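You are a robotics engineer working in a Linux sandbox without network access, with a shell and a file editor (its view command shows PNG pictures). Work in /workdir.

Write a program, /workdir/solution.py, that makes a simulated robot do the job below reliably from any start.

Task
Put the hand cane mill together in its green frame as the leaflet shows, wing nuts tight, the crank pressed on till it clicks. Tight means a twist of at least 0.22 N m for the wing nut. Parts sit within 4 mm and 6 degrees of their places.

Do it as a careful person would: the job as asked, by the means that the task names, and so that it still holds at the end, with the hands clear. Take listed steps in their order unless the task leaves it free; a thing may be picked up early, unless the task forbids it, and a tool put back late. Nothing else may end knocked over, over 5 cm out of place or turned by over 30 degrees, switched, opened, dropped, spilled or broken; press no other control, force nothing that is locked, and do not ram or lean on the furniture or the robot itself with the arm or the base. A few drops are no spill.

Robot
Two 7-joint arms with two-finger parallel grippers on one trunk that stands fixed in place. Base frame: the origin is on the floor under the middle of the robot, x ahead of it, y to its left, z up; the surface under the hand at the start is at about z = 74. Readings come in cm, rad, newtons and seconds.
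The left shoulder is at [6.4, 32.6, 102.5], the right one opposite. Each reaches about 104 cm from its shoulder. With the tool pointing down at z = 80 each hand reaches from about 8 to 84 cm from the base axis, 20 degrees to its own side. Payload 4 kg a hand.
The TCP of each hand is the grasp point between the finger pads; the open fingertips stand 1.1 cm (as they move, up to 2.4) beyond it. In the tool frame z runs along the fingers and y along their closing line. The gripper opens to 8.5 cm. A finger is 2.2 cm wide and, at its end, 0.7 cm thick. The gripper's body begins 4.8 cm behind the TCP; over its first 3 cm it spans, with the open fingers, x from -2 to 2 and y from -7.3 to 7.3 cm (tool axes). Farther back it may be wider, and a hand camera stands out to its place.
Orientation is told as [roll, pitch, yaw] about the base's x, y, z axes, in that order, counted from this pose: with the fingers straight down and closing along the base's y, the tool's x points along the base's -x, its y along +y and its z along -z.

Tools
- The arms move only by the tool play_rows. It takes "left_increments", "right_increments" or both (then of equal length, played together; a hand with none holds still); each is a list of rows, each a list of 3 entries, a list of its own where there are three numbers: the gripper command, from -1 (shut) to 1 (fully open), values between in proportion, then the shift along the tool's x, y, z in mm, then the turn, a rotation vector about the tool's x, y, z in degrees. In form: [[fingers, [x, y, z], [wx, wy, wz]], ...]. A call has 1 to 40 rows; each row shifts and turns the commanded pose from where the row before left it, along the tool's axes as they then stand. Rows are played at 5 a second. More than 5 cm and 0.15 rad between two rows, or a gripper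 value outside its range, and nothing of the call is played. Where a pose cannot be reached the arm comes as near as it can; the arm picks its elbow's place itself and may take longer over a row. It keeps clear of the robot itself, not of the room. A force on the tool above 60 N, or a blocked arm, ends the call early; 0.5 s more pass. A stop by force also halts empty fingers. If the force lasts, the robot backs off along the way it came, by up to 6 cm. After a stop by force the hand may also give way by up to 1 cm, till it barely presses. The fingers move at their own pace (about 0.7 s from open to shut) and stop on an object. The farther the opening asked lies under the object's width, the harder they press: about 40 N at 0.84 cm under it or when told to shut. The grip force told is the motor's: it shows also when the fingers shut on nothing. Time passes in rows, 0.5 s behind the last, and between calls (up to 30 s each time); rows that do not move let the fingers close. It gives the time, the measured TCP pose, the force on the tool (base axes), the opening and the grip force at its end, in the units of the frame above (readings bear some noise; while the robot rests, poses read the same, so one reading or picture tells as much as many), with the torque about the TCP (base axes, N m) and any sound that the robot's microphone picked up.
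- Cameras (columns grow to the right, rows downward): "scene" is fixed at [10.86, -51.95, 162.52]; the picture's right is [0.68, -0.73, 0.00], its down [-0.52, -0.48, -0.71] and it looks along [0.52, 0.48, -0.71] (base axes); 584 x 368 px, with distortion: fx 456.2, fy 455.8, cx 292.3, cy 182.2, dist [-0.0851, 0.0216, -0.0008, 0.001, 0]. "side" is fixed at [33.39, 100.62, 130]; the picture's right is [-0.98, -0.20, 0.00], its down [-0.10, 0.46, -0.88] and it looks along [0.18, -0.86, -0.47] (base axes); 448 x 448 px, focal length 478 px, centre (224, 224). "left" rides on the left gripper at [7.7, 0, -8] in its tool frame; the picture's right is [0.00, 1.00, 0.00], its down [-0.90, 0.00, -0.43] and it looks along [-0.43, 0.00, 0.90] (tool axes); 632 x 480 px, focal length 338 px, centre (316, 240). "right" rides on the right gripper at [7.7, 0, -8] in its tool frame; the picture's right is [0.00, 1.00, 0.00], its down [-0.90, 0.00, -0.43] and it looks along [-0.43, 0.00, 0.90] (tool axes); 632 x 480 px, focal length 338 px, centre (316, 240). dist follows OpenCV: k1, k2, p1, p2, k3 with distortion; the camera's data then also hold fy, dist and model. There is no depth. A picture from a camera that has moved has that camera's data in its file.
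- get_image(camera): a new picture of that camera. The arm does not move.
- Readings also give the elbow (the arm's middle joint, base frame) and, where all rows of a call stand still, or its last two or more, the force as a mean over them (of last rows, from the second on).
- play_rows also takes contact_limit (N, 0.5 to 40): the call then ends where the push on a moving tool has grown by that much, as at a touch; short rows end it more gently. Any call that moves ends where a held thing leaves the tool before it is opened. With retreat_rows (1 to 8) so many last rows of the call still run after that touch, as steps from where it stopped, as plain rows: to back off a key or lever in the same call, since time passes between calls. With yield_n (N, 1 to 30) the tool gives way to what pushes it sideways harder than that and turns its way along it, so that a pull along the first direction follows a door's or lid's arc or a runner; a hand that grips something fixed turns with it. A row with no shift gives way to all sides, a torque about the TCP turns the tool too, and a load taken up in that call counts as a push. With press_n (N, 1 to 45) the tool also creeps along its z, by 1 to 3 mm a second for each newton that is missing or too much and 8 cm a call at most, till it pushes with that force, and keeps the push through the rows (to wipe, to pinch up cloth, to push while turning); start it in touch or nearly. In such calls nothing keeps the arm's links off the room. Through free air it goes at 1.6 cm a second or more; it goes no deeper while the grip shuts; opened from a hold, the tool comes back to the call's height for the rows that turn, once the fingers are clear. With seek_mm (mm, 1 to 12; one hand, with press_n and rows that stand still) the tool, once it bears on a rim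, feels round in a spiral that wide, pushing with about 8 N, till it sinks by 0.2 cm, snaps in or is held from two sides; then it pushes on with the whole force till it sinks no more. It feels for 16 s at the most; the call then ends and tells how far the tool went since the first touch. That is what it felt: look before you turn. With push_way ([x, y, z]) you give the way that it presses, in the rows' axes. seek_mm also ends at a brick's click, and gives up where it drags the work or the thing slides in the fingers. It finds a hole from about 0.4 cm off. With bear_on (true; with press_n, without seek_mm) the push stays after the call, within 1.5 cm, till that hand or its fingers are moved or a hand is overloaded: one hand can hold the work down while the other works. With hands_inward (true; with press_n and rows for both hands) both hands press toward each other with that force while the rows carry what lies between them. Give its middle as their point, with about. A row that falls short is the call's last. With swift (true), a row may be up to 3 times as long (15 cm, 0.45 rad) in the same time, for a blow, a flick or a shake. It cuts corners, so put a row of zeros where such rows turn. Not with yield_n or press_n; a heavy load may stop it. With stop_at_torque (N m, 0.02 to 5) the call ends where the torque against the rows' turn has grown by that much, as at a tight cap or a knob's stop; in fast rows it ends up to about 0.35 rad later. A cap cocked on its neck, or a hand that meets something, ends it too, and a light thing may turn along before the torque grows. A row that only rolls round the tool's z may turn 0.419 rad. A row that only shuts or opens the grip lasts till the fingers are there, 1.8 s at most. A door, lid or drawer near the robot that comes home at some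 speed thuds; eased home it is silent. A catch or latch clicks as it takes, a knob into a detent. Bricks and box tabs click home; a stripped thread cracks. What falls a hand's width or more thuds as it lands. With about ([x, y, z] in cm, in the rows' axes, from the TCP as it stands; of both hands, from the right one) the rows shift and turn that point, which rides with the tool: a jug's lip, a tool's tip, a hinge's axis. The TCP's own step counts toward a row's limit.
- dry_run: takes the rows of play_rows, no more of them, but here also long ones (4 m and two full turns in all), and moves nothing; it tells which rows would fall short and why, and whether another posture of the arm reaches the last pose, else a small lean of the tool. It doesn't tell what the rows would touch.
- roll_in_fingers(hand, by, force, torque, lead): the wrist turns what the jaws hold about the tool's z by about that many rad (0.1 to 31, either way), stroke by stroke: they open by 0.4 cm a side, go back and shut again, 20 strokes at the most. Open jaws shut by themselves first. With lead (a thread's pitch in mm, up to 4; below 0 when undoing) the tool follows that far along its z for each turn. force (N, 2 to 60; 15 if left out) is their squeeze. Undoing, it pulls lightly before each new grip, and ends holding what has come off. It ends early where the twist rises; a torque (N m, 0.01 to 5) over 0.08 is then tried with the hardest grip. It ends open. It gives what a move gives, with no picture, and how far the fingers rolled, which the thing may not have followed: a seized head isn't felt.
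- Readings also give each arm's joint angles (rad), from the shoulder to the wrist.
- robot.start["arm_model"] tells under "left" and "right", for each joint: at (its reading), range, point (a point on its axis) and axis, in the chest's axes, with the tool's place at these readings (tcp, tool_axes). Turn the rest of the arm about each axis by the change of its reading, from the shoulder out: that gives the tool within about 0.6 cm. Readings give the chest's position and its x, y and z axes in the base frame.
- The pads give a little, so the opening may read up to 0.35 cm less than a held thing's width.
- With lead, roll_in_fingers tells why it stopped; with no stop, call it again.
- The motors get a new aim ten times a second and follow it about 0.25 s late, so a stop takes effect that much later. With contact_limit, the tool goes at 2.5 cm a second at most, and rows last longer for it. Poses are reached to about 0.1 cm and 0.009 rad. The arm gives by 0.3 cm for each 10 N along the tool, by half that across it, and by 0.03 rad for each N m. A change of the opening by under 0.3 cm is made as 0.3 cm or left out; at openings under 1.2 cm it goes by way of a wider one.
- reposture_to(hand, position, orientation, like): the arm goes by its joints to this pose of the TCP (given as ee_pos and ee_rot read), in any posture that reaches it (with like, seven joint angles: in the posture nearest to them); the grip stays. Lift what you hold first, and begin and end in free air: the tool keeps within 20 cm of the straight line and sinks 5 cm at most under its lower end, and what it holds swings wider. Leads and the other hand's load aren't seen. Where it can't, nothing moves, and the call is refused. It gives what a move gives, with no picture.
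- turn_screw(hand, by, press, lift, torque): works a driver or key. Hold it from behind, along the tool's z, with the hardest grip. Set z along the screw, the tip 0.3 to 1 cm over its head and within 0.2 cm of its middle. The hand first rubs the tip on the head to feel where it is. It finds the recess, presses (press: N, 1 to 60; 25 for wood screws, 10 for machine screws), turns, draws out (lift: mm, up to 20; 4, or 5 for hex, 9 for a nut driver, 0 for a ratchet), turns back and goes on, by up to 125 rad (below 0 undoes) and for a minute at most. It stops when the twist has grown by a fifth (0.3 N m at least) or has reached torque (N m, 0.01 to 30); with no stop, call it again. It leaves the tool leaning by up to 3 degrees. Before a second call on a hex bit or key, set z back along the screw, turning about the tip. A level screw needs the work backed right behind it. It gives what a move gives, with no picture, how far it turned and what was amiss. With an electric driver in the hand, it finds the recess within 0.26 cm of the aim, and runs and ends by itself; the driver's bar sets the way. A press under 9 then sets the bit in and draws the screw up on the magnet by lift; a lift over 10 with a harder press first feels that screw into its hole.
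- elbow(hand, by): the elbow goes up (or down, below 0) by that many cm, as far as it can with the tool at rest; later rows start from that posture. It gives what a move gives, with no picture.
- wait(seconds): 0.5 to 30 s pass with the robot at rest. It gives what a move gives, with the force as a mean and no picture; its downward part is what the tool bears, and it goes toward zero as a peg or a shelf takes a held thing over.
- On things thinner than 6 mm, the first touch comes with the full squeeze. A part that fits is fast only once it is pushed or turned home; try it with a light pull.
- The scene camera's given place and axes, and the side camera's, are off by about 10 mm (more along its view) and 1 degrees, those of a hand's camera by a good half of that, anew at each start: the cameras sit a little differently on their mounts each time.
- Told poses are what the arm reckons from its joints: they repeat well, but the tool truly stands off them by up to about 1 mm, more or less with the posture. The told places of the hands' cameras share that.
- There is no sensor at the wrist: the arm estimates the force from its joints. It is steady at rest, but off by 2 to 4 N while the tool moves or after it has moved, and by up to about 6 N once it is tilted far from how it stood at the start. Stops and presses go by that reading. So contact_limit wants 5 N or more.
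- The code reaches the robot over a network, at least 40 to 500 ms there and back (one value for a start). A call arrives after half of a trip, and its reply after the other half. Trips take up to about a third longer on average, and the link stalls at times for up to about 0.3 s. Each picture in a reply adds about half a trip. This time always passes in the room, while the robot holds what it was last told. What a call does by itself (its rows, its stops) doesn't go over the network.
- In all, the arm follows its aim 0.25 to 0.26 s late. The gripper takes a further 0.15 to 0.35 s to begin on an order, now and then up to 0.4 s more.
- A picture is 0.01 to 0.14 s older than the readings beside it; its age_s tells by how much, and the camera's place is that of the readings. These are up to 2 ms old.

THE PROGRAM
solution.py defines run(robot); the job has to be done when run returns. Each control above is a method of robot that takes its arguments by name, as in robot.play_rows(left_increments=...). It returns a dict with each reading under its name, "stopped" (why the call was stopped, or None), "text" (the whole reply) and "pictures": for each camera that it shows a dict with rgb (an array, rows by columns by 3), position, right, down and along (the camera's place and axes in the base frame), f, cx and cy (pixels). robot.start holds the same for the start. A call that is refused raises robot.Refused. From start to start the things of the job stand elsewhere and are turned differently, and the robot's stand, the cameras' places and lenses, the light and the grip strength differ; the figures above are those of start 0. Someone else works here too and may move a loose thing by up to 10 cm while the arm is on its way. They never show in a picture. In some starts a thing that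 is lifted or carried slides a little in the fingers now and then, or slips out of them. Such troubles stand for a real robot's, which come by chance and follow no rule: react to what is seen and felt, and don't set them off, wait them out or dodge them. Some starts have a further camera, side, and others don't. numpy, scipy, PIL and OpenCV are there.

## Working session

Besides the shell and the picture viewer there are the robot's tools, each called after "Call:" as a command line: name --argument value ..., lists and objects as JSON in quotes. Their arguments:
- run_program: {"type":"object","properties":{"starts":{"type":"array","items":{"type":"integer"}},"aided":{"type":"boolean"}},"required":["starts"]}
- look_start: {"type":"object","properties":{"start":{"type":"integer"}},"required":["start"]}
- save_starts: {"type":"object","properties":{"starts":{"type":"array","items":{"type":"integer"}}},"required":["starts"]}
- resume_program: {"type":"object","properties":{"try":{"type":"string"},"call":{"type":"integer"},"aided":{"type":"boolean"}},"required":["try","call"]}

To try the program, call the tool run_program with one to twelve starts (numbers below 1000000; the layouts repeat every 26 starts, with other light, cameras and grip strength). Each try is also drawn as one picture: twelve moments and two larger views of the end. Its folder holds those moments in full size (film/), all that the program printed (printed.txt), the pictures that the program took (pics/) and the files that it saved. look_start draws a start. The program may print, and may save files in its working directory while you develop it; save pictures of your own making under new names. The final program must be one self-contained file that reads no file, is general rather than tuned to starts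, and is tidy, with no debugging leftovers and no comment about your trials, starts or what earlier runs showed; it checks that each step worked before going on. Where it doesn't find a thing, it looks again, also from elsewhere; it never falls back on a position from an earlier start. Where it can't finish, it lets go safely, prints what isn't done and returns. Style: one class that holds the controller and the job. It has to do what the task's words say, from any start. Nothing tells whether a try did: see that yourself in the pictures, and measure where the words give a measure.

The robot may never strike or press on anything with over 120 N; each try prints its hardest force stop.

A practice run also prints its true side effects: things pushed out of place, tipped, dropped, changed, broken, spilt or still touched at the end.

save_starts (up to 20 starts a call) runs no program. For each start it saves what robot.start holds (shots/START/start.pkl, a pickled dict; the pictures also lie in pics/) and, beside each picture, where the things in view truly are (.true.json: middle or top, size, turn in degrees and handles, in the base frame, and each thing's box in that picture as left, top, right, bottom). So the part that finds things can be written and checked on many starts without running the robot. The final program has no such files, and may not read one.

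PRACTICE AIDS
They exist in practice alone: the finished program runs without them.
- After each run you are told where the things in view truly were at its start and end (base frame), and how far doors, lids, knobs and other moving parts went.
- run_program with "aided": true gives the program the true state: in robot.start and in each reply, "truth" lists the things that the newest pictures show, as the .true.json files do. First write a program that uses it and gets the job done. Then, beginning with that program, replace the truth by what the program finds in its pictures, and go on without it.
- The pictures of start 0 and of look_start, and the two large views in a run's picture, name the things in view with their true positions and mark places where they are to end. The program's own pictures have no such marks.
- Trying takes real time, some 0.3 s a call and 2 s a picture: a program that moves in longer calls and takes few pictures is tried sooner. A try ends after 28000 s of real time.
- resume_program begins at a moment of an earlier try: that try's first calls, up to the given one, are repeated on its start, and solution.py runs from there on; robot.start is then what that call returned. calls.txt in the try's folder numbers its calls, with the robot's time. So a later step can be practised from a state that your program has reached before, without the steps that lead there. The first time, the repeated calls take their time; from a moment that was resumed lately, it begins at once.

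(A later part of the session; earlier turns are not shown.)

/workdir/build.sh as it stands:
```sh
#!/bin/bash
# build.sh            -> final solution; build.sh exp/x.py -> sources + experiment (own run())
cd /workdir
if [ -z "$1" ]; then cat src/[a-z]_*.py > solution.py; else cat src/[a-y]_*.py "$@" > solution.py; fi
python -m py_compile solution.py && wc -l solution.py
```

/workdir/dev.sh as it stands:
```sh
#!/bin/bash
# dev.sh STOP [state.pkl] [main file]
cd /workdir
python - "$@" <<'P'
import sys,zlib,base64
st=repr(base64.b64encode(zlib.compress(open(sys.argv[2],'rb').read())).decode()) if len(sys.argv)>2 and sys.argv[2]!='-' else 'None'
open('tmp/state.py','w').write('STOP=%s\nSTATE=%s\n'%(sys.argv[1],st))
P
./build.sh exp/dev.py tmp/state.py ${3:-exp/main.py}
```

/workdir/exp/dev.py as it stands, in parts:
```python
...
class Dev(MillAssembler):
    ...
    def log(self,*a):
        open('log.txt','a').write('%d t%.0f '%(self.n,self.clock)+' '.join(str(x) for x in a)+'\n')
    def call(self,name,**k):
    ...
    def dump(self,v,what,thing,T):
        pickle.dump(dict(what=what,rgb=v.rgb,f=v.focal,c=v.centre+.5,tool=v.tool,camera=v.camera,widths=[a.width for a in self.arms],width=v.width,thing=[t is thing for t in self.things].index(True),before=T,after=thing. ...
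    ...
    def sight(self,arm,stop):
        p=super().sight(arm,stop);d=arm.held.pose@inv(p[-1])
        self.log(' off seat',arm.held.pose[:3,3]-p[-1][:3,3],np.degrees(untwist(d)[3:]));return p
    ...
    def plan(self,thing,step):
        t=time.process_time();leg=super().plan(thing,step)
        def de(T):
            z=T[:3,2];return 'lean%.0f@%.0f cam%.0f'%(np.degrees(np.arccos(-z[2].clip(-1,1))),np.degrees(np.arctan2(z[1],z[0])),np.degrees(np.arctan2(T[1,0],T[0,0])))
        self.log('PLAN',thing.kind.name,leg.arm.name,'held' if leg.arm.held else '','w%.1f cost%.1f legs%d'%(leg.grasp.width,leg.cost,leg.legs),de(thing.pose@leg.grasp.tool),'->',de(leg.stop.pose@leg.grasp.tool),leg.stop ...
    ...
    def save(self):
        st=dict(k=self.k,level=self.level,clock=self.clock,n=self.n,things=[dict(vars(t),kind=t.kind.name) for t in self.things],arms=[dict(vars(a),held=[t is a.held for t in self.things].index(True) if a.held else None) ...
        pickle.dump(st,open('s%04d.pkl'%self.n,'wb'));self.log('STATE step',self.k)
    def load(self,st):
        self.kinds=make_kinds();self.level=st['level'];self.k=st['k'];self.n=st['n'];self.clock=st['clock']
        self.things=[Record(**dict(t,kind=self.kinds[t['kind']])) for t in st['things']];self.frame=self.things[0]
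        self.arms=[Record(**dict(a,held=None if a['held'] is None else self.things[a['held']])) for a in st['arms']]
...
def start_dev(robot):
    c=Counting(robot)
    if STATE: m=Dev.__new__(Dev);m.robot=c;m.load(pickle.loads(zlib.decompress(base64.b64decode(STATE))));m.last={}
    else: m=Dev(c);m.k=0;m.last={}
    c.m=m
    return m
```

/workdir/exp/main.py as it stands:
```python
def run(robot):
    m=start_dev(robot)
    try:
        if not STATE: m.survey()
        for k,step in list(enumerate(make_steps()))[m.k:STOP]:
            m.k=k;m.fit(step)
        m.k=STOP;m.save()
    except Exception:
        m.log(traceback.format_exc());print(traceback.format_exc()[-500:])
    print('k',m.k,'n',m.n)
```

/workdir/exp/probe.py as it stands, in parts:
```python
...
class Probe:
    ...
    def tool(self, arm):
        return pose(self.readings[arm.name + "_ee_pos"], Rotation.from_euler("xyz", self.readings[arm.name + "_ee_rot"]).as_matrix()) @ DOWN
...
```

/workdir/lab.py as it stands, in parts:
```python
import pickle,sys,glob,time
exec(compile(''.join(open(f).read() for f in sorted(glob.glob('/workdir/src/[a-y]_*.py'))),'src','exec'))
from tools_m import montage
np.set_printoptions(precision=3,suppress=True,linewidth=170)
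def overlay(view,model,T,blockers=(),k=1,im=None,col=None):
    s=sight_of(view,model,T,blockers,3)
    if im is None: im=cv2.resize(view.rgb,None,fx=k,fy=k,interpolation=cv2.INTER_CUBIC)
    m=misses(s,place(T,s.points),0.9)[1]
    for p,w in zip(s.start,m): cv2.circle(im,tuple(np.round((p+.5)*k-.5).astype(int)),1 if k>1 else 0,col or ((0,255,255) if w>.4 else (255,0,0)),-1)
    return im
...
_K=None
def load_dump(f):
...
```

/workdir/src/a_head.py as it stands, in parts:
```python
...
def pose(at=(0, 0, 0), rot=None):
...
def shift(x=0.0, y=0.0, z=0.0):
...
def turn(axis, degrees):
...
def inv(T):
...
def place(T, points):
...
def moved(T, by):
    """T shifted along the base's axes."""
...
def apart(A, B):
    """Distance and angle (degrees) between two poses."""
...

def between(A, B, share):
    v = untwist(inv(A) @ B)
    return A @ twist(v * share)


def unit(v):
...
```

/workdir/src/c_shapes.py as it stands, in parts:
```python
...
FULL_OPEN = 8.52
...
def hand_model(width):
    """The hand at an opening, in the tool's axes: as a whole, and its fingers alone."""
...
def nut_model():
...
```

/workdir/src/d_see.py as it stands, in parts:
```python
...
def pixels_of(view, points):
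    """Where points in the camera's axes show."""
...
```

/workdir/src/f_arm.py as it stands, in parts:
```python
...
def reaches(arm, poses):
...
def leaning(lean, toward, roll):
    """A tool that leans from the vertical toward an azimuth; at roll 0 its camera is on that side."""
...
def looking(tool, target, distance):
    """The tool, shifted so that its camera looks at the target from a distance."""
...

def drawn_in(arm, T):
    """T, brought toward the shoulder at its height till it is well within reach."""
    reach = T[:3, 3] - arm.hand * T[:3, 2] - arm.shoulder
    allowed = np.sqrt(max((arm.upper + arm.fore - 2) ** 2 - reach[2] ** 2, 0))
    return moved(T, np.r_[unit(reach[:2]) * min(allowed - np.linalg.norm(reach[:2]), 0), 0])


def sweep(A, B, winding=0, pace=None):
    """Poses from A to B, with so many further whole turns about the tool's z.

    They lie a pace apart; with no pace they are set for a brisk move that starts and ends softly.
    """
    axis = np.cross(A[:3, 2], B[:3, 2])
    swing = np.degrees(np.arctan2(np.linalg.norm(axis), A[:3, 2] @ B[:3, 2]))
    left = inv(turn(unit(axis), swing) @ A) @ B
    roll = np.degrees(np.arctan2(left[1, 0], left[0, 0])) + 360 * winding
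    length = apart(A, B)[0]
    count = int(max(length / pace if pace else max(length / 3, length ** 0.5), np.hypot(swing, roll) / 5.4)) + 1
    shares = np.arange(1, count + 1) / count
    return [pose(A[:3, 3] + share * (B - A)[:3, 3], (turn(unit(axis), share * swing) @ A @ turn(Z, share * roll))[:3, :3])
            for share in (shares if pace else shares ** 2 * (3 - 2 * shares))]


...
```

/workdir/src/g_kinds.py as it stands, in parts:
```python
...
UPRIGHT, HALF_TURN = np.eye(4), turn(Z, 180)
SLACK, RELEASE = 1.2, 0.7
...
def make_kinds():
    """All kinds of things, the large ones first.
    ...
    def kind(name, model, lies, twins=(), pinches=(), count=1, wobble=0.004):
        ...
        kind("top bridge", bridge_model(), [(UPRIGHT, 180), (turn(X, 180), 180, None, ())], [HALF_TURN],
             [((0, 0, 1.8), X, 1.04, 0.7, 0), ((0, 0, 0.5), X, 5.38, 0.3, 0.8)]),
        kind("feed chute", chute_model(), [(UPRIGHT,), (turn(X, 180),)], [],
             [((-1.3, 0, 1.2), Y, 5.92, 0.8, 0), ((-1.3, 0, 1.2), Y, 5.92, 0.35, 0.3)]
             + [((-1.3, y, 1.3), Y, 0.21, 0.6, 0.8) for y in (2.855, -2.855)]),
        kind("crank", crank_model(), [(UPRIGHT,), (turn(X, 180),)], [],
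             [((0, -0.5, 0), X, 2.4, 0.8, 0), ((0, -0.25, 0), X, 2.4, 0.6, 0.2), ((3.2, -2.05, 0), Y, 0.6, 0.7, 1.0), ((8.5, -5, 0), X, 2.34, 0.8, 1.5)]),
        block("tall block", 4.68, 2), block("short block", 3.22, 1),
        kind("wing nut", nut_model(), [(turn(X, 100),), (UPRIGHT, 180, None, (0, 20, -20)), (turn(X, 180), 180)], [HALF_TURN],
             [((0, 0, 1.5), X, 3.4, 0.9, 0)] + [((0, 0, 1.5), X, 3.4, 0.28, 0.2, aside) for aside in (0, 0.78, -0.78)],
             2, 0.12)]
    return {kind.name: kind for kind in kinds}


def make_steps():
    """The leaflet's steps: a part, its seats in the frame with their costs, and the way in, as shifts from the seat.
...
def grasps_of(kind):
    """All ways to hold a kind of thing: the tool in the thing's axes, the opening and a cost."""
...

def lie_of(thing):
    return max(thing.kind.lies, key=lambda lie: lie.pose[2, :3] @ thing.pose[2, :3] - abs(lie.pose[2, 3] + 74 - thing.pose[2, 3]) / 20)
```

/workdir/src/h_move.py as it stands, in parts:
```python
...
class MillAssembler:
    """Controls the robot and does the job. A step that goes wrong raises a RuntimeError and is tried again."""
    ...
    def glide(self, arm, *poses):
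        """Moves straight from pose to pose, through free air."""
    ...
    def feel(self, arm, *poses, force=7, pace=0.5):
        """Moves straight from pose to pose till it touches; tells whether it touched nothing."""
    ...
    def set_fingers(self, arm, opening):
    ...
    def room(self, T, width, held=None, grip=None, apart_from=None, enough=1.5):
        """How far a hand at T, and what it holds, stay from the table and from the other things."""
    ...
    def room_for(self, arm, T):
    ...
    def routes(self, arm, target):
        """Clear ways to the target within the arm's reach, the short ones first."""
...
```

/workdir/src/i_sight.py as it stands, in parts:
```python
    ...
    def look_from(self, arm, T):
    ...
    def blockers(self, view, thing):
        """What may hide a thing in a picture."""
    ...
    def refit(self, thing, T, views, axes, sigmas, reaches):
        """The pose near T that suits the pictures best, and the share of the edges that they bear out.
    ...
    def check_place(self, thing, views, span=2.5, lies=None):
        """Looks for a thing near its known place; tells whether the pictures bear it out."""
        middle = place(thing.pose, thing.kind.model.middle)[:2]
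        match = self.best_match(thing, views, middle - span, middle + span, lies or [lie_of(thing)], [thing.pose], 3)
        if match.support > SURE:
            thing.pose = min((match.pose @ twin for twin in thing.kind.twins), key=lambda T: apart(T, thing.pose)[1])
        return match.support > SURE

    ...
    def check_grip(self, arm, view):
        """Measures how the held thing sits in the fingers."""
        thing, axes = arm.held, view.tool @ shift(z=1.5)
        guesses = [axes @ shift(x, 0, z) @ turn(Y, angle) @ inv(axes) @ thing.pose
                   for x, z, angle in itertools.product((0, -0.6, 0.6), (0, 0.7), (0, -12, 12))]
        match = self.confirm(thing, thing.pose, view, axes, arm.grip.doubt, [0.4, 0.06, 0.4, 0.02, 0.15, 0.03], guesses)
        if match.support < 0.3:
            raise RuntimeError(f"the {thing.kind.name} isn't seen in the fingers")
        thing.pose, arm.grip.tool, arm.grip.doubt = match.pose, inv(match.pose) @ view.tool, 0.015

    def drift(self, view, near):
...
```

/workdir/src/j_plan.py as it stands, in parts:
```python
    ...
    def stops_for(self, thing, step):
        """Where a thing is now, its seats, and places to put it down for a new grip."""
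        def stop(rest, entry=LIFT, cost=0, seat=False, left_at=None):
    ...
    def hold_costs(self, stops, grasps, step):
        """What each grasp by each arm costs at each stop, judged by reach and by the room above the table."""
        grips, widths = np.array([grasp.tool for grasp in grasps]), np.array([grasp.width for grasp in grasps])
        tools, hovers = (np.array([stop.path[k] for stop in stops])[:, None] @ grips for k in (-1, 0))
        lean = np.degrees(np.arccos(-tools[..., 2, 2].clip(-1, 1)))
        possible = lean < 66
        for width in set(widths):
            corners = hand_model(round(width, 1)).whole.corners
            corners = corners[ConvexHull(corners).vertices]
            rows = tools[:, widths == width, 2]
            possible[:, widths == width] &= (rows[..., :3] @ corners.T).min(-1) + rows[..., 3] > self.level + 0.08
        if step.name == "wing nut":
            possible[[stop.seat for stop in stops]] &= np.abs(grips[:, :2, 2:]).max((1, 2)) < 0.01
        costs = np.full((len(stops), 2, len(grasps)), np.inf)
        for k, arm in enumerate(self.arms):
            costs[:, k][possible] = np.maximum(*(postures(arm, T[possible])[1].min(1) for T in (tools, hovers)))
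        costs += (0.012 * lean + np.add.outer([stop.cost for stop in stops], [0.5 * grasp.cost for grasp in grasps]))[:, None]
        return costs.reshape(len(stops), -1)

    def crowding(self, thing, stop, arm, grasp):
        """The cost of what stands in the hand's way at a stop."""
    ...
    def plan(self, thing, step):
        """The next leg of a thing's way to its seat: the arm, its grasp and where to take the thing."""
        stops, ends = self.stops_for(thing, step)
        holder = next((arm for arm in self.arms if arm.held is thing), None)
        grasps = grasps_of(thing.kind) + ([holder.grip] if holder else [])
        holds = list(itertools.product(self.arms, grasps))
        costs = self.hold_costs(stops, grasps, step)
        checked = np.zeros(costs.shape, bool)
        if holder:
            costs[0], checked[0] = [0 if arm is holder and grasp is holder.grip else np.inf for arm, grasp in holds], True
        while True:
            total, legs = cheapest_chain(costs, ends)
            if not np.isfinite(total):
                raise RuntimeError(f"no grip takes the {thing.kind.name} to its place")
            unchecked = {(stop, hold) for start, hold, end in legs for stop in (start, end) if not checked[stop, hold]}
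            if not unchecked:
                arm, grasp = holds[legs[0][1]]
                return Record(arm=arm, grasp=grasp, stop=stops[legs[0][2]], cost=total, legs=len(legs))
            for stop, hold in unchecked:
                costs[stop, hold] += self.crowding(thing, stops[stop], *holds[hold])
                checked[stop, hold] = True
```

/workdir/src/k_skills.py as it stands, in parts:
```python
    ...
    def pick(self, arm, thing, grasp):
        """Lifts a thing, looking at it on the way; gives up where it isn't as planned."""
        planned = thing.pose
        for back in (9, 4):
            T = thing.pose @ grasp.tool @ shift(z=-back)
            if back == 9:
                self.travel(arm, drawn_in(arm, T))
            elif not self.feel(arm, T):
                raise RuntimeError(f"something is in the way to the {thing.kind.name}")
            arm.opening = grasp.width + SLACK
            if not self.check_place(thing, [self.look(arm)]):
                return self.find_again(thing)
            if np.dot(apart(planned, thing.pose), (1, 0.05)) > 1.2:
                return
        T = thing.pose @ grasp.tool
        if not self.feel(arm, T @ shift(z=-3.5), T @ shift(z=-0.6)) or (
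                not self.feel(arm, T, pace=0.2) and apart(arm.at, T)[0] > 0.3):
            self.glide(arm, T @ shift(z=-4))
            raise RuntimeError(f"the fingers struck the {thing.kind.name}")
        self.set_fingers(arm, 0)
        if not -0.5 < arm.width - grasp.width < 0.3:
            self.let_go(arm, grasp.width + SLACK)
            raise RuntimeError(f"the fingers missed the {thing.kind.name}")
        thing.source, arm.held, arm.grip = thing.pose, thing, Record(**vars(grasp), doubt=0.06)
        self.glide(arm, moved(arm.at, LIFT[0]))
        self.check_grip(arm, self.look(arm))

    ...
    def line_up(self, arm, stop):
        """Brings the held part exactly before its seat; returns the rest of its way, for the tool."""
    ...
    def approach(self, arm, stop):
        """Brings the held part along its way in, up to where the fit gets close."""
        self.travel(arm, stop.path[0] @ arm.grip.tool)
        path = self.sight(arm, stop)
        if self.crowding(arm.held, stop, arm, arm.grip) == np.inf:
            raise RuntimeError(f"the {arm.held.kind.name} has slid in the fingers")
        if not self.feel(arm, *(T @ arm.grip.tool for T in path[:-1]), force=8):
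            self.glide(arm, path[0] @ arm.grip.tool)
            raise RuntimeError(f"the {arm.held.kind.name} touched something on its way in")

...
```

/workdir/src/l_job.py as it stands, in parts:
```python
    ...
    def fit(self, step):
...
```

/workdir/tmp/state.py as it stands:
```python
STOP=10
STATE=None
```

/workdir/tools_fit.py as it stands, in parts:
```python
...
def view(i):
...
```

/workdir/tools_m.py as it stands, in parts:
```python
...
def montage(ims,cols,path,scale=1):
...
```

View /workdir/runs/014_start0/film.png

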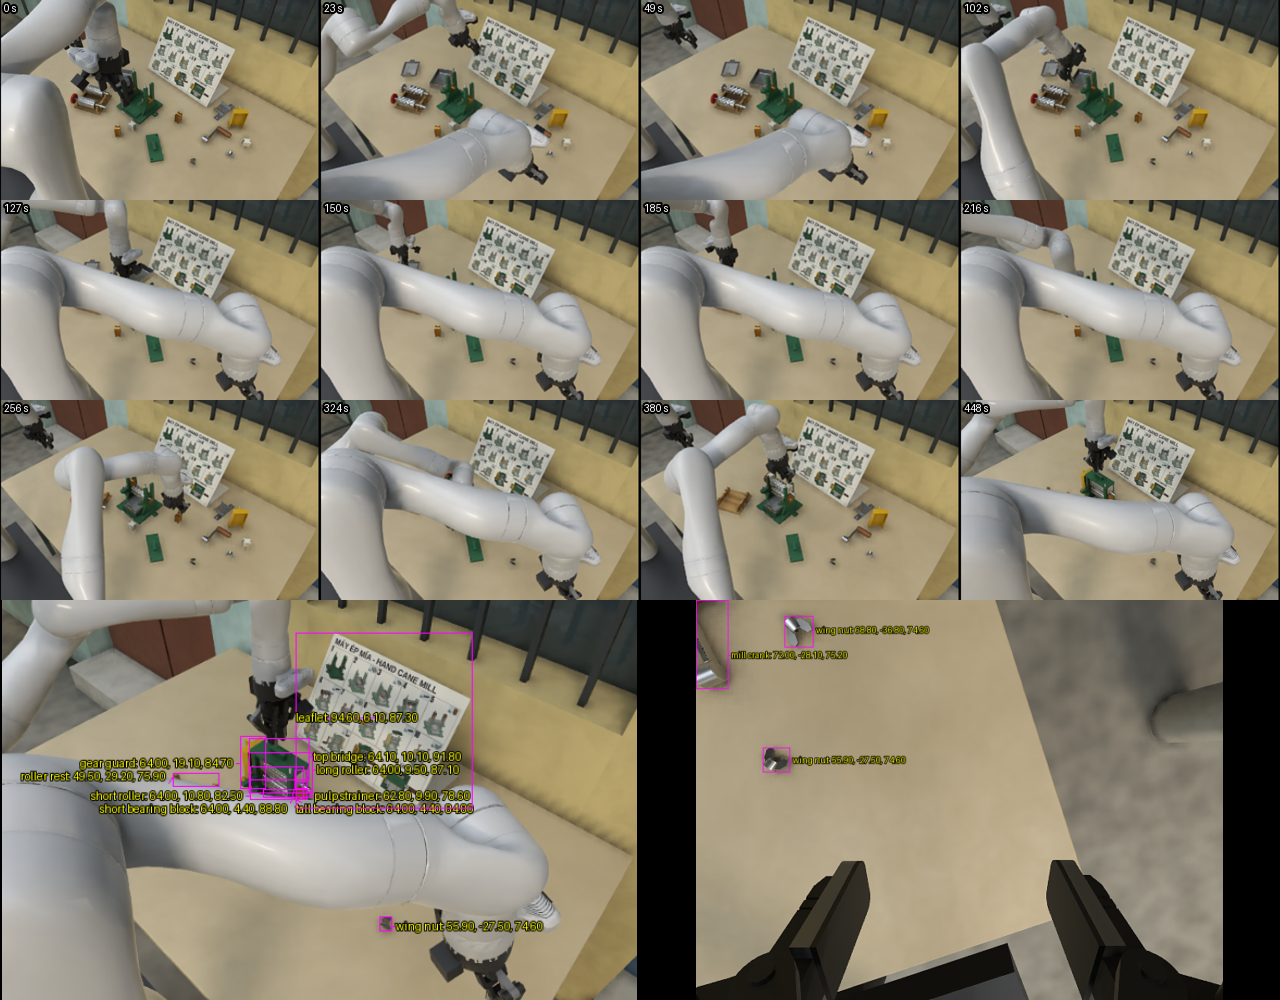

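```bash
cd /workdir; tail -3 runs/014_start0/calls.txt | cut -c1-150; cat > exp/n1.py <<'E'
def run(robot):
    m=start_dev(robot);steps=make_steps()
    class Stop(Exception): pass
    def nut(arm,stop):
        m.approach(arm,stop)
        before,home=m.line_up(arm,stop)
        m.save()
        m.feel(arm,before,moved(home,0.3*Z),force=6,pace=0.2)
        m.sight(arm,stop)
        m.log(m.last.get('text','')[:10])
        r=m.call('wait',seconds=0.5);m.log(r['text'])
        m.save()
        raise Stop
    m.insert=nut
    try:
        m.k=10;m.fit(steps[10])
    except Stop: pass
    except Exception:
        m.log(traceback.format_exc());print(traceback.format_exc()[-500:])
    print('k',m.k,'n',m.n)
E
./dev.sh 11 runs/014_start0/s0277.pkl exp/n1.py
```

```text
275 445.9 s play_rows
276 447.3 s play_rows
277 447.4 s get_image
1349 solution.py
```

Call:
resume_program --try "014_start0" --call 277

```text
start 0: the program ran to its end; ended at 448 s after 0 calls; force stops 0; side effects: none; picture: runs/015_start0/film.png
truly, at the start (base frame, cm): juice pan middle [69.0, 30.2, 75.6], turned -62.0 degrees; pulp strainer middle [63.7, 50.7, 75.4], turned -47.0 degrees; short roller middle [52.9, 31.6, 77.6], turned -157.0 degrees; long roller middle [46.0, 27.1, 77.6], turned -157.0 degrees; tall bearing block middle [44.8, 4.9, 76.3], turned -50.0 degrees; short bearing block middle [51.4, 2.9, 75.6], turned -178.0 degrees; tall bearing block middle [68.4, -9.4, 76.3], turned -86.0 degrees; short bearing block middle [77.4, -39.2, 75.6], turned 34.0 degrees; gear guard middle [83.6, -30.3, 79.5], turned -138.0 degrees; top bridge middle [50.4, -11.4, 75.3], turned 53.0 degrees; feed chute middle [87.5, -20.9, 75.0], turned 174.0 degrees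; wing nut middle [68.8, -36.8, 74.6], turned -76.0 degrees; wing nut middle [55.9, -27.5, 74.6], turned 33.0 degrees; mill crank middle [72.0, -28.1, 75.2], turned 1.0 degrees; roller rest middle [49.4, 29.2, 75.9], turned -67.0 degrees
truly, at the end (base frame, cm): juice pan middle [62.8, 10.0, 76.6], turned -90.0 degrees; pulp strainer middle [62.8, 9.9, 78.6], turned -90.0 degrees; short roller middle [64.0, 10.8, 82.5], turned -180.0 degrees; long roller middle [64.0, 9.5, 87.1], turned 180.0 degrees; tall bearing block middle [64.0, 15.6, 84.8], turned -90.0 degrees; short bearing block middle [64.0, 15.6, 88.8], turned 90.0 degrees; tall bearing block middle [64.0, 4.4, 84.8], turned -90.0 degrees; short bearing block middle [64.0, 4.4, 88.8], turned 90.0 degrees; gear guard middle [64.0, 19.1, 84.7], turned -90.0 degrees; top bridge middle [64.1, 10.1, 91.8], turned -90.0 degrees; feed chute middle [87.5, -20.9, 75.0], turned 174.0 degrees; wing nut middle [68.8, -36.8, 74.6], turned -76.0 degrees; wing nut middle [55.9, -27.5, 74.6], turned 33.0 degrees; mill crank middle [72.0, -28.1, 75.2], turned 1.0 degrees; roller rest middle [49.5, 29.2, 75.9], turned -67.0 degrees; leaflet middle [94.6, 6.1, 87.3], turned -93.0 degrees
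trying again: no grip takes the wing nut to its place
trying again: no grip takes the wing nut to its place
Traceback (most recent call last):
  File "solution.py", line 1345, in run
    m.k=10;m.fit(steps[10])
           ~~~~~^^^^^^^^^^^
  File "solution.py", line 1234, in fit
    raise LookupError(f"the {step.name} isn't in its place")
LookupError: the wing nut isn't in its place

k 10 n 277
```

```bash
cd /workdir; cat >> lab.py <<'E'
def load_state(f):
    global _K
    _K=_K or make_kinds();st=pickle.load(open(f,'rb'))
    m=MillAssembler.__new__(MillAssembler);m.kinds=_K;m.level=st['level'];m.k=st['k']
    m.things=[Record(**dict(t,kind=_K[t['kind']])) for t in st['things']];m.frame=m.things[0]
    m.arms=[Record(**dict(a,held=None if a['held'] is None else m.things[a['held']])) for a in st['arms']]
    return m
def de(T):
    z=T[:3,2];return 'lean%.0f@%.0f cam%.0f'%(np.degrees(np.arccos(-z[2].clip(-1,1))),np.degrees(np.arctan2(z[1],z[0])),np.degrees(np.arctan2(T[1,0],T[0,0])))
E
cat > tmp/p1.py <<'E'
from lab import *
m=load_state('runs/014_start0/s0277.pkl');steps=make_steps()
for t in m.things: print(t.kind.name,t.pose[:3,3],t.fitted)
th=[t for t in m.things if t.kind.name=='wing nut'][0]
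for k in (10,11):
    stops,ends=m.stops_for(th,steps[k]);g=grasps_of(th.kind);c=m.hold_costs(stops,g,steps[k]);holds=list(itertools.product(m.arms,g))
    print(len(g),np.isfinite(c[0]).sum(),[np.isfinite(c[e]).sum() for e in ends])
    for e in ends:
        for h in np.flatnonzero(np.isfinite(c[e])):
            a,gr=holds[h];T=stops[e].pose@gr.tool
            print(k,a.name,de(T),gr.tool[:3,3],round(c[e,h],2),m.crowding(th,stops[e],a,gr),m.room(T,gr.width+RELEASE,apart_from=th))
m=load_state('runs/014_start2/s0261.pkl');arm=m.arms[1]
leg=m.plan(arm.held,steps[8]);T=leg.stop.path[0]@arm.grip.tool
print(T[:3,3],m.room_for(arm,T))
for up in (0,3,6,10,15,20): S=moved(T,up*Z);D=drawn_in(arm,S);print(up,reaches(arm,[S]),D[:3,3],m.room_for(arm,D))
E
python -c "exec(open('tmp/p1.py').read())"
```

```text
frame [63.953  9.967 74.021] True
leaflet [84.955  6.597 74.393] False
long roller [63.925 10.03  87.169] True
short roller [63.958  9.958 82.467] True
roller rest [49.51  29.166 74.024] False
juice pan [62.775  9.99  74.976] True
pulp strainer [62.754  9.94  77.123] True
gear guard [63.929 19.019 79.068] True
top bridge [63.987 10.034 90.446] True
feed chute [ 87.367 -20.847  74.079] False
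crank [ 67.625 -23.955  75.225] False
tall block [63.93  15.582 82.418] True
tall block [63.931  4.366 82.451] True
short block [63.914 15.56  87.1  ] True
short block [63.947  4.373 87.132] True
wing nut [ 55.377 -26.669  74.848] False
wing nut [ 69.709 -36.551  74.857] False
192 0 [np.int64(4), np.int64(4)]
10 left lean0@-54 cam90 [0.    0.    2.938] 0.17 0.1574894189731919 0.6566171646118164
10 left lean0@-54 cam-90 [0.    0.    2.938] 0.17 0.1574894189731919 0.6566171646118164
10 left lean0@-54 cam90 [0.    0.    3.558] 0.27 0.0 1.2743794918060303
10 left lean0@-54 cam-90 [0.    0.    3.558] 0.27 0.0 1.2743794918060303
10 left lean0@-54 cam-90 [0.    0.    2.938] 0.17 0.1574894189731919 0.6566171646118164
10 left lean0@-54 cam90 [0.    0.    2.938] 0.17 0.1574894189731919 0.6566171646118164
10 left lean0@-54 cam-90 [0.    0.    3.558] 0.27 0.0 1.2743794918060303
10 left lean0@-54 cam90 [0.    0.    3.558] 0.27 0.0 1.2743794918060303
192 0 [np.int64(8), np.int64(8)]
11 left lean0@-54 cam90 [0.    0.    2.938] 0.25 0.14699161810725356 0.6741048693656921
11 left lean0@-54 cam-90 [0.    0.    2.938] 0.17 0.14699161810725356 0.6741048693656921
11 left lean0@-54 cam90 [0.    0.    3.558] 0.36 0.0 1.2941040992736816
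11 left lean0@-54 cam-90 [0.    0.    3.558] 0.28 0.0 1.2941040992736816
11 right lean0@-54 cam90 [0.    0.    2.938] 1.18 0.14699161810725356 0.6741048693656921
11 right lean0@-54 cam-90 [0.    0.    2.938] 1.29 0.14699161810725356 0.6741048693656921
11 right lean0@-54 cam90 [0.    0.    3.558] 1.38 0.0 1.2941040992736816
11 right lean0@-54 cam-90 [0.    0.    3.558] 1.49 0.0 1.2941040992736816
11 left lean0@-54 cam-90 [0.    0.    2.938] 0.17 0.14699161810725356 0.6741048693656921
11 left lean0@-54 cam90 [0.    0.    2.938] 0.25 0.14699161810725356 0.6741048693656921
11 left lean0@-54 cam-90 [0.    0.    3.558] 0.28 0.0 1.2941040992736816
11 left lean0@-54 cam90 [0.    0.    3.558] 0.36 0.0 1.2941040992736816
11 right lean0@-54 cam-90 [0.    0.    2.938] 1.29 0.14699161810725356 0.6741048693656921
11 right lean0@-54 cam90 [0.    0.    2.938] 1.18 0.14699161810725356 0.6741048693656921
11 right lean0@-54 cam-90 [0.    0.    3.558] 1.49 0.0 1.2941040992736816
11 right lean0@-54 cam90 [0.    0.    3.558] 1.38 0.0 1.2941040992736816
[64.058  7.062 91.212] 1.5
0 [ True] [62.72   6.136 91.212] 1.5
3 [False] [61.955  5.606 94.212] 1.0578937530517578
6 [False] [61.069  4.993 97.212] 0.6496767997741699
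10 [False] [ 59.687   4.037 101.212] 1.5
15 [False] [ 57.614   2.601 106.212] 1.5
20 [False] [ 55.109   0.868 111.212] 1.5
```

```bash
cd /workdir; cat > tmp/p1.py <<'E'
from lab import *
m=load_state('runs/014_start0/s0277.pkl');steps=make_steps()
for th in [t for t in m.things if t.kind.name=='wing nut']:
    print(th.pose,place(th.pose,th.kind.model.corners)[:,2].min(),m.level)
print(th.kind.lies[0].pose)
g=grasps_of(th.kind)
T0=shift(60,-30,74)@th.kind.lies[0].pose
for gr in g:
    T=T0@gr.tool
    if -T[2,2]>.4 and T[1,1]**2<2 and T[0,1]>0: print(de(T),round(gr.cost,2),gr.tool[:3,3],(place(T,hand_model(3.4).whole.corners)[:,2].min()-74).round(2))
E
python -c "exec(open('tmp/p1.py').read())"
```

```text
[[  0.818   0.282   0.502  55.377]
 [  0.533  -0.041  -0.845 -26.669]
 [ -0.217   0.959  -0.184  74.848]
 [  0.      0.      0.      1.   ]] 73.99255718241426 74.02148365725743
[[  0.252  -0.195  -0.948  69.709]
 [ -0.95    0.136  -0.28  -36.551]
 [  0.184   0.971  -0.151  74.857]
 [  0.      0.      0.      1.   ]] 74.01820177741544 74.02148365725743
[[ 1.     0.     0.     0.   ]
 [ 0.    -0.174 -0.985  0.974]
 [ 0.     0.985 -0.174  0.83 ]
 [ 0.     0.     0.     1.   ]]
lean55@90 cam90 0.0 [0.    1.017 2.517] -0.85
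lean40@90 cam90 0.0 [0.    1.245 2.219] -0.83
lean25@90 cam90 0.0 [0.    1.389 1.872] -0.71
lean10@90 cam90 0.0 [0.    1.438 1.5  ] -0.51
lean5@-90 cam90 0.0 [0.    1.389 1.128] -0.42
lean20@-90 cam90 0.0 [0.    1.245 0.781] -0.65
lean35@-90 cam90 0.0 [0.    1.017 0.483] -0.8
lean50@-90 cam90 0.0 [0.    0.719 0.255] -0.92
lean65@-90 cam90 0.0 [0.    0.372 0.111] -4.32
lean55@90 cam90 0.2 [0.    1.455 2.955] -0.49
lean40@90 cam90 0.2 [0.    1.782 2.529] -0.35
lean25@90 cam90 0.2 [0.    1.988 2.033] -0.15
lean10@90 cam90 0.2 [0.    2.058 1.5  ] 0.1
lean5@-90 cam90 0.2 [0.    1.988 0.967] 0.19
lean20@-90 cam90 0.2 [0.    1.782 0.471] -0.07
lean35@-90 cam90 0.2 [0.    1.455 0.045] -0.29
lean50@-90 cam90 0.2 [ 0.     1.029 -0.282] -0.52
lean65@-90 cam90 0.2 [ 0.     0.533 -0.488] -4.06
lean55@90 cam90 0.2 [0.    2.007 2.404] 0.15
lean40@90 cam90 0.2 [0.    2.172 1.853] 0.15
lean25@90 cam90 0.2 [0.    2.19  1.279] 0.18
lean10@90 cam90 0.2 [0.    2.058 0.72 ] 0.24
lean5@-90 cam90 0.2 [0.    1.786 0.214] 0.13
lean20@-90 cam90 0.2 [ 0.     1.392 -0.204] -0.34
lean35@-90 cam90 0.2 [ 0.     0.904 -0.507] -0.74
lean50@-90 cam90 0.2 [ 0.     0.353 -0.672] -1.12
lean65@-90 cam90 0.2 [ 0.    -0.221 -0.69 ] -4.76
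lean55@90 cam90 0.2 [0.    0.904 3.507] -1.13
lean40@90 cam90 0.2 [0.    1.392 3.204] -0.85
lean25@90 cam90 0.2 [0.    1.786 2.786] -0.48
lean10@90 cam90 0.2 [0.    2.058 2.28 ] -0.03
lean5@-90 cam90 0.2 [0.    2.19  1.721] 0.26
lean20@-90 cam90 0.2 [0.    2.172 1.147] 0.2
lean35@-90 cam90 0.2 [0.    2.007 0.596] 0.16
lean50@-90 cam90 0.2 [0.    1.704 0.108] 0.07
lean65@-90 cam90 0.2 [ 0.     1.286 -0.286] -3.35
```

```bash
cd /workdir; cat > exp/n2.py <<'E'
def run(robot):
    m=start_dev(robot);arm=m.arms[1];out=[]
    m.set_fingers(arm,FULL_OPEN)
    for th in [t for t in m.things if t.kind.name=='wing nut']:
        c=place(th.pose,th.kind.model.middle);views=[]
        for lean,to,roll,d in ((0,0,0,17),(40,0,180,18),(45,90,180,18),(45,-90,180,18),(30,180,180,18),(62,0,0,20),(62,-60,0,20),(62,40,0,20)):
            T=looking(leaning(lean,to,roll),c,d)
            if reaches(arm,[T])[0] and m.room(T,FULL_OPEN)>1:
                try: v=m.look_from(arm,T)
                except RuntimeError: continue
                views.append(v);m.dump(v,'nut',th,th.pose)
    print('n',m.n)
E
./dev.sh 11 runs/014_start0/s0277.pkl exp/n2.py
```

```text
1341 solution.py
```

Call:
resume_program --try "014_start0" --call 277

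```text
start 0: the program ran to its end; ended at 535 s after 46 calls; force stops 0; side effects: none; picture: runs/016_start0/film.png
truly, at the start (base frame, cm): juice pan middle [69.0, 30.2, 75.6], turned -62.0 degrees; pulp strainer middle [63.7, 50.7, 75.4], turned -47.0 degrees; short roller middle [52.9, 31.6, 77.6], turned -157.0 degrees; long roller middle [46.0, 27.1, 77.6], turned -157.0 degrees; tall bearing block middle [44.8, 4.9, 76.3], turned -50.0 degrees; short bearing block middle [51.4, 2.9, 75.6], turned -178.0 degrees; tall bearing block middle [68.4, -9.4, 76.3], turned -86.0 degrees; short bearing block middle [77.4, -39.2, 75.6], turned 34.0 degrees; gear guard middle [83.6, -30.3, 79.5], turned -138.0 degrees; top bridge middle [50.4, -11.4, 75.3], turned 53.0 degrees; feed chute middle [87.5, -20.9, 75.0], turned 174.0 degrees; wing nut middle [68.8, -36.8, 74.6], turned -76.0 degrees; wing nut middle [55.9, -27.5, 74.6], turned 33.0 degrees; mill crank middle [72.0, -28.1, 75.2], turned 1.0 degrees; roller rest middle [49.4, 29.2, 75.9], turned -67.0 degrees
truly, at the end (base frame, cm): juice pan middle [62.8, 10.0, 76.6], turned -90.0 degrees; pulp strainer middle [62.8, 9.9, 78.6], turned -90.0 degrees; short roller middle [64.0, 10.8, 82.5], turned -180.0 degrees; long roller middle [64.0, 9.5, 87.1], turned 180.0 degrees; tall bearing block middle [64.0, 4.4, 84.8], turned -90.0 degrees; short bearing block middle [64.0, 4.4, 88.8], turned 90.0 degrees; gear guard middle [64.0, 19.1, 84.7], turned -90.0 degrees; top bridge middle [64.1, 10.1, 91.8], turned -90.0 degrees; feed chute middle [87.5, -20.9, 75.0], turned 174.0 degrees; wing nut middle [68.8, -36.8, 74.6], turned -76.0 degrees; wing nut middle [55.9, -27.5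, 74.6], turned 33.0 degrees; mill crank middle [72.0, -28.1, 75.2], turned 1.0 degrees; roller rest middle [49.5, 29.2, 75.9], turned -67.0 degrees
n 323
```

```bash
cd /workdir; cat > tmp/n1.py <<'E'
from lab import *
D={}
for f in sorted(glob.glob('runs/016_start0/v*nut.pkl')):
    m,v,th,d=load_dump(f);D.setdefault(d['thing'],[]).append((m,v,th))
ims=[]
for k,L in D.items():
    m,_,th=L[0];views=[v for _,v,_ in L];c=place(th.pose,th.kind.model.middle)
    r=m.refit(th,th.pose,views,pose(c),[.5,.5,.2,.3,.3,.3],(10,6,4,3));print(len(views),r.support);print(r.pose)
    for v in views:
        C=inv(v.camera)@r.pose;im=overlay(v,th.kind.model,C,m.blockers(v,th),k=3)
        p=(pixels_of(v,place(C,th.kind.model.middle))*3).astype(int);ims.append(im[p[1]-130:p[1]+130,p[0]-150:p[0]+150])
montage(ims,5,'tmp/a.png')
E
python -c "exec(open('tmp/n1.py').read())"
```

```text
6 0.6394759138029801
[[  0.838   0.284   0.466  55.348]
 [  0.505  -0.079  -0.86  -26.564]
 [ -0.207   0.956  -0.21   74.744]
 [  0.      0.      0.      1.   ]]
7 0.6255505249001507
[[  0.252  -0.195  -0.948  69.656]
 [ -0.953   0.12   -0.278 -36.465]
 [  0.169   0.973  -0.156  74.648]
 [  0.      0.      0.      1.   ]]
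```

View /workdir/tmp/a.png

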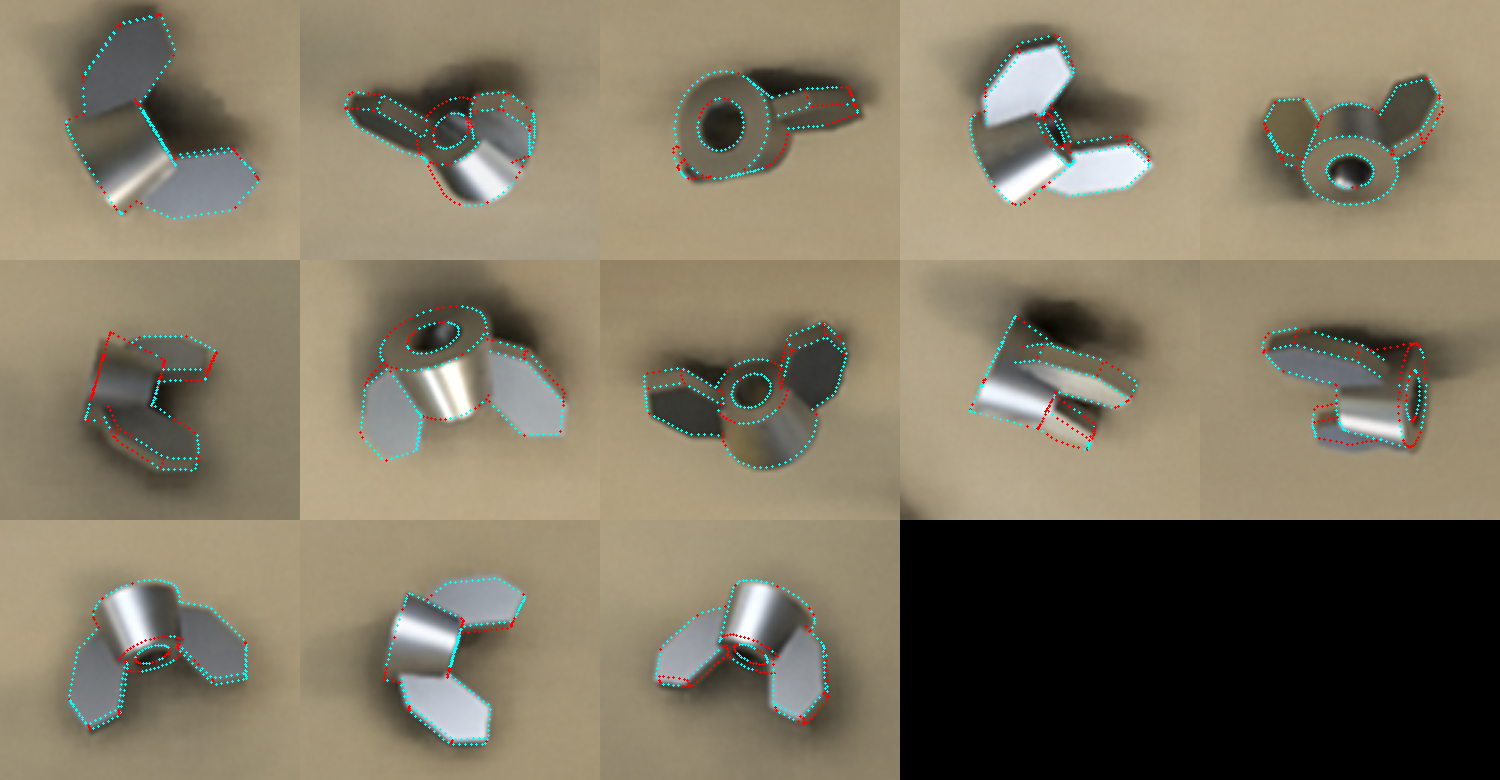

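```bash
cd /workdir; python - <<'E'
s=open('src/g_kinds.py').read()
old=s[s.index('        kind("wing nut", nut_model()'):s.index("    return {kind.name")]
s=s.replace(old,'''        kind("wing nut", nut_model(),
             [(turn(X, 101) @ turn(Z, roll),) for roll in (11, -11)] + [(UPRIGHT, 180, None, (0, 20, -20)), (turn(X, 180), 180)],
             [HALF_TURN], [((0, 0, 1.5), X, 3.4, 0.55, 0)]
             + [((0, 0, 1.5), place(turn(Z, roll), X), 3.4, 0.28, 0.3, aside) for roll in (11, -11) for aside in (0, 0.78, -0.78)],
             2, 0.01)]
''')
old=s[s.index('def lie_of('):]
s=s.replace(old,'''def lies_like(thing):
    """The lies that are like the thing's present one."""
    likeness = [max(lie.pose[2, :3] @ (thing.pose @ twin)[2, :3] for twin in thing.kind.twins) for lie in thing.kind.lies]
    return [lie for lie, alike in zip(thing.kind.lies, likeness) if alike > max(likeness) - 0.1]
''')
open('src/g_kinds.py','w').write(s)
s=open('src/i_sight.py').read()
s=s.replace("lies or [lie_of(thing)]","lies or lies_like(thing)")
open('src/i_sight.py','w').write(s)
s=open('src/j_plan.py').read()
s=s.replace("np.abs(grips[:, :2, 2:]).max((1, 2)) < 0.01","(np.abs(grips[:, :2, 2:]) < (0.15, 0.35)).all((1, 2))")
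open('src/j_plan.py','w').write(s)
s=open('src/f_arm.py').read()
old=s[s.index('def drawn_in('):s.index('def sweep(')]
s=s.replace(old,'''def drawn_in(arm, T):
    """T, leant away from the shoulder and then brought toward it, as far as it takes to be within easy reach."""
    outward = unit((T[:3, 3] - arm.shoulder) * (1, 1, 0))
    for lean, back in [(lean, 0) for lean in range(0, 30, 3)] + [(30, back) for back in range(40)]:
        near = pose(T[:3, 3] - back * outward, (turn(np.cross(outward, Z), lean * (T[2, 2] < -0.6)) @ T)[:3, :3])
        if np.linalg.norm(place(near, -arm.hand * Z) - arm.shoulder) < arm.upper + arm.fore - 1.5:
            break
    return near


''')
open('src/f_arm.py','w').write(s)
s=open('src/k_skills.py').read()
s=s.replace('''        self.set_fingers(arm, 0)
        if not -0.5''','''        if place(T, hand_model(grasp.width).fingers.corners)[:, 2].min() < self.level + 0.35:
            self.feel(arm, moved(T, -0.7 * Z), force=5, pace=0.12)
            self.glide(arm, moved(arm.at, 0.12 * Z))
        self.set_fingers(arm, 0)
        if not -0.5''')
open('src/k_skills.py','w').write(s)
E
cat > tmp/p1.py <<'E'
from lab import *
m=load_state('runs/014_start0/s0277.pkl');steps=make_steps()
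for th in [t for t in m.things if t.kind.name=='wing nut']:
    l=max(th.kind.lies,key=lambda l:l.pose[2,:3]@th.pose[2,:3]);c=place(th.pose,th.kind.model.middle)
    Y_=th.pose@inv(l.pose);th.pose=shift(*Y_[:2,3],m.level)@turn(Z,np.degrees(np.arctan2(Y_[1,0],Y_[0,0])))@l.pose
    t=time.time();leg=m.plan(th,steps[10]);print(leg.arm.name,leg.cost,leg.legs,de(th.pose@leg.grasp.tool),de(leg.stop.pose@leg.grasp.tool),leg.stop.pose[:3,3],time.time()-t,len(grasps_of(th.kind)))
m=load_state('runs/014_start2/s0261.pkl');arm=m.arms[1]
leg=m.plan(arm.held,steps[8]);T=leg.stop.path[0]@arm.grip.tool
print([len(p) for p in m.routes(arm,T)])
E
python -c "exec(open('tmp/p1.py').read())"; ./dev.sh 11 runs/014_start0/s0277.pkl exp/n1.py
```

```text
right 9.539446680041964 2 lean56@121 cam121 lean26@78 cam-111 [ 46.955 -15.078  74.31 ] 0.6889760494232178 336
right 10.493067609155776 2 lean56@17 cam17 lean26@-78 cam111 [43.955  9.078 74.31 ] 0.47817087173461914 336
[44, 49, 48, 53, 52, 58]
1359 solution.py
```

Call:
resume_program --try "014_start0" --call 277

```text
start 0: the program ran to its end; ended at 471 s after 16 calls; force stops 0; side effects: cm nut is still touched; picture: runs/017_start0/film.png
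truly, at the start (base frame, cm): juice pan middle [69.0, 30.2, 75.6], turned -62.0 degrees; pulp strainer middle [63.7, 50.7, 75.4], turned -47.0 degrees; short roller middle [52.9, 31.6, 77.6], turned -157.0 degrees; long roller middle [46.0, 27.1, 77.6], turned -157.0 degrees; tall bearing block middle [44.8, 4.9, 76.3], turned -50.0 degrees; short bearing block middle [51.4, 2.9, 75.6], turned -178.0 degrees; tall bearing block middle [68.4, -9.4, 76.3], turned -86.0 degrees; short bearing block middle [77.4, -39.2, 75.6], turned 34.0 degrees; gear guard middle [83.6, -30.3, 79.5], turned -138.0 degrees; top bridge middle [50.4, -11.4, 75.3], turned 53.0 degrees; feed chute middle [87.5, -20.9, 75.0], turned 174.0 degrees; wing nut middle [68.8, -36.8, 74.6], turned -76.0 degrees; wing nut middle [55.9, -27.5, 74.6], turned 33.0 degrees; mill crank middle [72.0, -28.1, 75.2], turned 1.0 degrees; roller rest middle [49.4, 29.2, 75.9], turned -67.0 degrees
truly, at the end (base frame, cm): juice pan middle [62.8, 10.0, 76.6], turned -90.0 degrees; pulp strainer middle [62.8, 9.9, 78.6], turned -90.0 degrees; short roller middle [64.0, 10.8, 82.5], turned -180.0 degrees; long roller middle [64.0, 9.5, 87.1], turned 180.0 degrees; tall bearing block middle [64.0, 4.4, 84.8], turned -90.0 degrees; short bearing block middle [64.0, 4.4, 88.8], turned 90.0 degrees; gear guard middle [64.0, 19.1, 84.7], turned -90.0 degrees; top bridge middle [64.1, 10.1, 91.8], turned -90.0 degrees; feed chute middle [87.5, -20.9, 75.0], turned 174.0 degrees; wing nut middle [68.8, -36.8, 74.6], turned -76.0 degrees; wing nut middle [55.8, -27.5, 76.4], turned 31.0 degrees; mill crank middle [72.0, -28.1, 75.2], turned 1.0 degrees; roller rest middle [49.5, 29.2, 75.9], turned -67.0 degrees
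trying again: no grip takes the wing nut to its place
trying again: no grip takes the wing nut to its place
Traceback (most recent call last):
  File "solution.py", line 1355, in run
    m.k=10;m.fit(steps[10])
           ~~~~~^^^^^^^^^^^
  File "solution.py", line 1244, in fit
    raise LookupError(f"the {step.name} isn't in its place")
LookupError: the wing nut isn't in its place

k 10 n 293
```

```bash
cd /workdir; grep -v -e drift runs/017_start0/log.txt | cut -c1-200
```

```text
277 t447 STATE step 10
277 t447 PLAN wing nut right  w3.4 cost14.5 legs3 lean5@-81 cam-59 -> lean4@90 cam90 [ 56.   -27.99  74.86] cpu1.4
279 t454  route left True [ 44.    48.   102.02] err [0.09 0.29] cpu0.0 7s [-0.45  0.1  -0.06  1.88 -0.    0.91  0.04]
281 t457  route right True [ 56.38 -27.7   85.65] err [0.09 0.08] cpu0.0 3s [ 0.45  0.69  0.48  1.58 -0.27  0.94 -0.93]
282 t457  place wing nut True q0.68 L310 [ 55.87 -27.51  74.66] d [ 0.01  0.   -0.06] [ 0.46 -0.31  1.84]
283 t460   rows 10 {'contact_limit': 7} [56.34, -28.29, 80.79] F [1.2, 0.4, 0.2] w 4.64 
284 t460  place wing nut True q0.64 L386 [ 55.89 -27.54  74.66] d [-0.02  0.    0.03] [-0.2   0.92 -0.21]
285 t462   rows 8 {'contact_limit': 7} [56.45, -28.37, 77.32] F [2.0, 1.1, 0.3] w 4.64 
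286 t464   rows 4 {'contact_limit': 7} [56.54, -28.44, 76.74] F [1.1, 1.3, 1.7] w 4.64 
287 t466   rows 7 {'contact_limit': 5} [56.48, -28.44, 76.15] F [1.2, 0.4, 2.7] w 4.68 
291 t470  grip wing nut q0.77 L539 d [-0.09  0.03 -0.29] [-0.4  -0.68  0.73] w 3.39
291 t470 STATE step 10
291 t470 TROUBLE no grip takes the wing nut to its place
292 t470  grip wing nut q0.77 L539 d [-0.  0. -0.] [-0. -0.  0.] w 3.39
292 t470 STATE step 10
292 t470 TROUBLE no grip takes the wing nut to its place
293 t470  grip wing nut q0.77 L539 d [-0.  0. -0.] [-0. -0.  0.] w 3.39
293 t470 STATE step 10
293 t470 Traceback (most recent call last):
  File "solution.py", line 1355, in run
    m.k=10;m.fit(steps[10])
           ~~~~~^^^^^^^^^^^
  File "solution.py", line 1244, in fit
    raise LookupError(f"the {step.name} isn't in its place")
LookupError: the wing nut isn't in its place
```

```bash
cd /workdir; python - <<'E'
s=open('src/i_sight.py').read()
s=s.replace('''        thing.pose, arm.grip.tool, arm.grip.doubt = match.pose, inv(match.pose) @ view.tool, 0.015
''','''        grip = arm.grip
        thing.pose, grip.tool, grip.doubt = match.pose, inv(match.pose) @ view.tool, 0.015
        if unlike(grip.tool, grip.planned.tool) > 0.7:
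            grip.planned = Record(tool=grip.tool, width=grip.width, cost=0)
''')
open('src/i_sight.py','w').write(s)
s=open('src/a_head.py').read()
s=s.replace('''def between(''','''def unlike(A, B):
    """One measure for how far two poses differ; 20 degrees count as a centimetre."""
    return np.dot(apart(A, B), (1, 0.05))


def between(''')
open('src/a_head.py','w').write(s)
s=open('src/j_plan.py').read()
s=s.replace("[holder.grip] if holder","[holder.grip.planned] if holder").replace("grasp is holder.grip else","grasp is holder.grip.planned else")
open('src/j_plan.py','w').write(s)
s=open('src/k_skills.py').read()
import re
s=re.sub(r"np\.dot\(apart\((.*?)\), \(1, 0\.05\)\)",r"unlike(\1)",s)
s=s.replace("Record(**vars(grasp), doubt=0.06)","Record(tool=inv(thing.pose) @ arm.at, width=grasp.width, planned=grasp, doubt=0.06)")
s=s.replace("self.crowding(arm.held, stop, arm, arm.grip)","self.crowding(arm.held, stop, arm, arm.grip.planned)")
open('src/k_skills.py','w').write(s)
E
grep -n "unlike\|arm.grip = " src/k_skills.py
```

```text
16:            if unlike(planned, thing.pose) > 1.2:
30:        thing.source, arm.held, arm.grip = thing.pose, thing, Record(tool=inv(thing.pose) @ arm.at, width=grasp.width, planned=grasp, doubt=0.06)
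61:            if unlike(arm.held.pose, path[-2]) < 0.07 or tries == 2:
82:            if unlike(arm.held.pose, seat) < 0.35:
96:        return match.support > 0.3 and unlike(thing.pose, seat) < 0.4
```

```bash
cd /workdir; python - <<'E'
s=open('src/k_skills.py').read()
s=s.replace("""            self.glide(arm, moved(arm.at, 0.12 * Z))
""","""            T = moved(T, ((arm.at - T)[2, 3] + 0.12) * Z)
            self.glide(arm, T)
""")
s=s.replace("""        thing.source, arm.held, arm.grip = thing.pose, thing, Record(tool=inv(thing.pose) @ arm.at, width=grasp.width, planned=grasp, doubt=0.06)
""","""        thing.source, arm.held = thing.pose, thing
        arm.grip = Record(tool=inv(thing.pose) @ T, width=grasp.width, planned=grasp, doubt=0.06)
""")
open('src/k_skills.py','w').write(s)
s=open('exp/n1.py').read()
s=s.replace("    m.insert=nut\n","""    m.insert=nut
    for th in [t for t in m.things if t.kind.name=='wing nut']:
        l=max(th.kind.lies,key=lambda l:l.pose[2,:3]@th.pose[2,:3]);Y_=th.pose@inv(l.pose);th.pose=shift(*Y_[:2,3],m.level)@turn(Z,np.degrees(np.arctan2(Y_[1,0],Y_[0,0])))@l.pose
""")
open('exp/n1.py','w').write(s)
E
./dev.sh 11 runs/014_start0/s0277.pkl exp/n1.py
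```

```text
1371 solution.py
```

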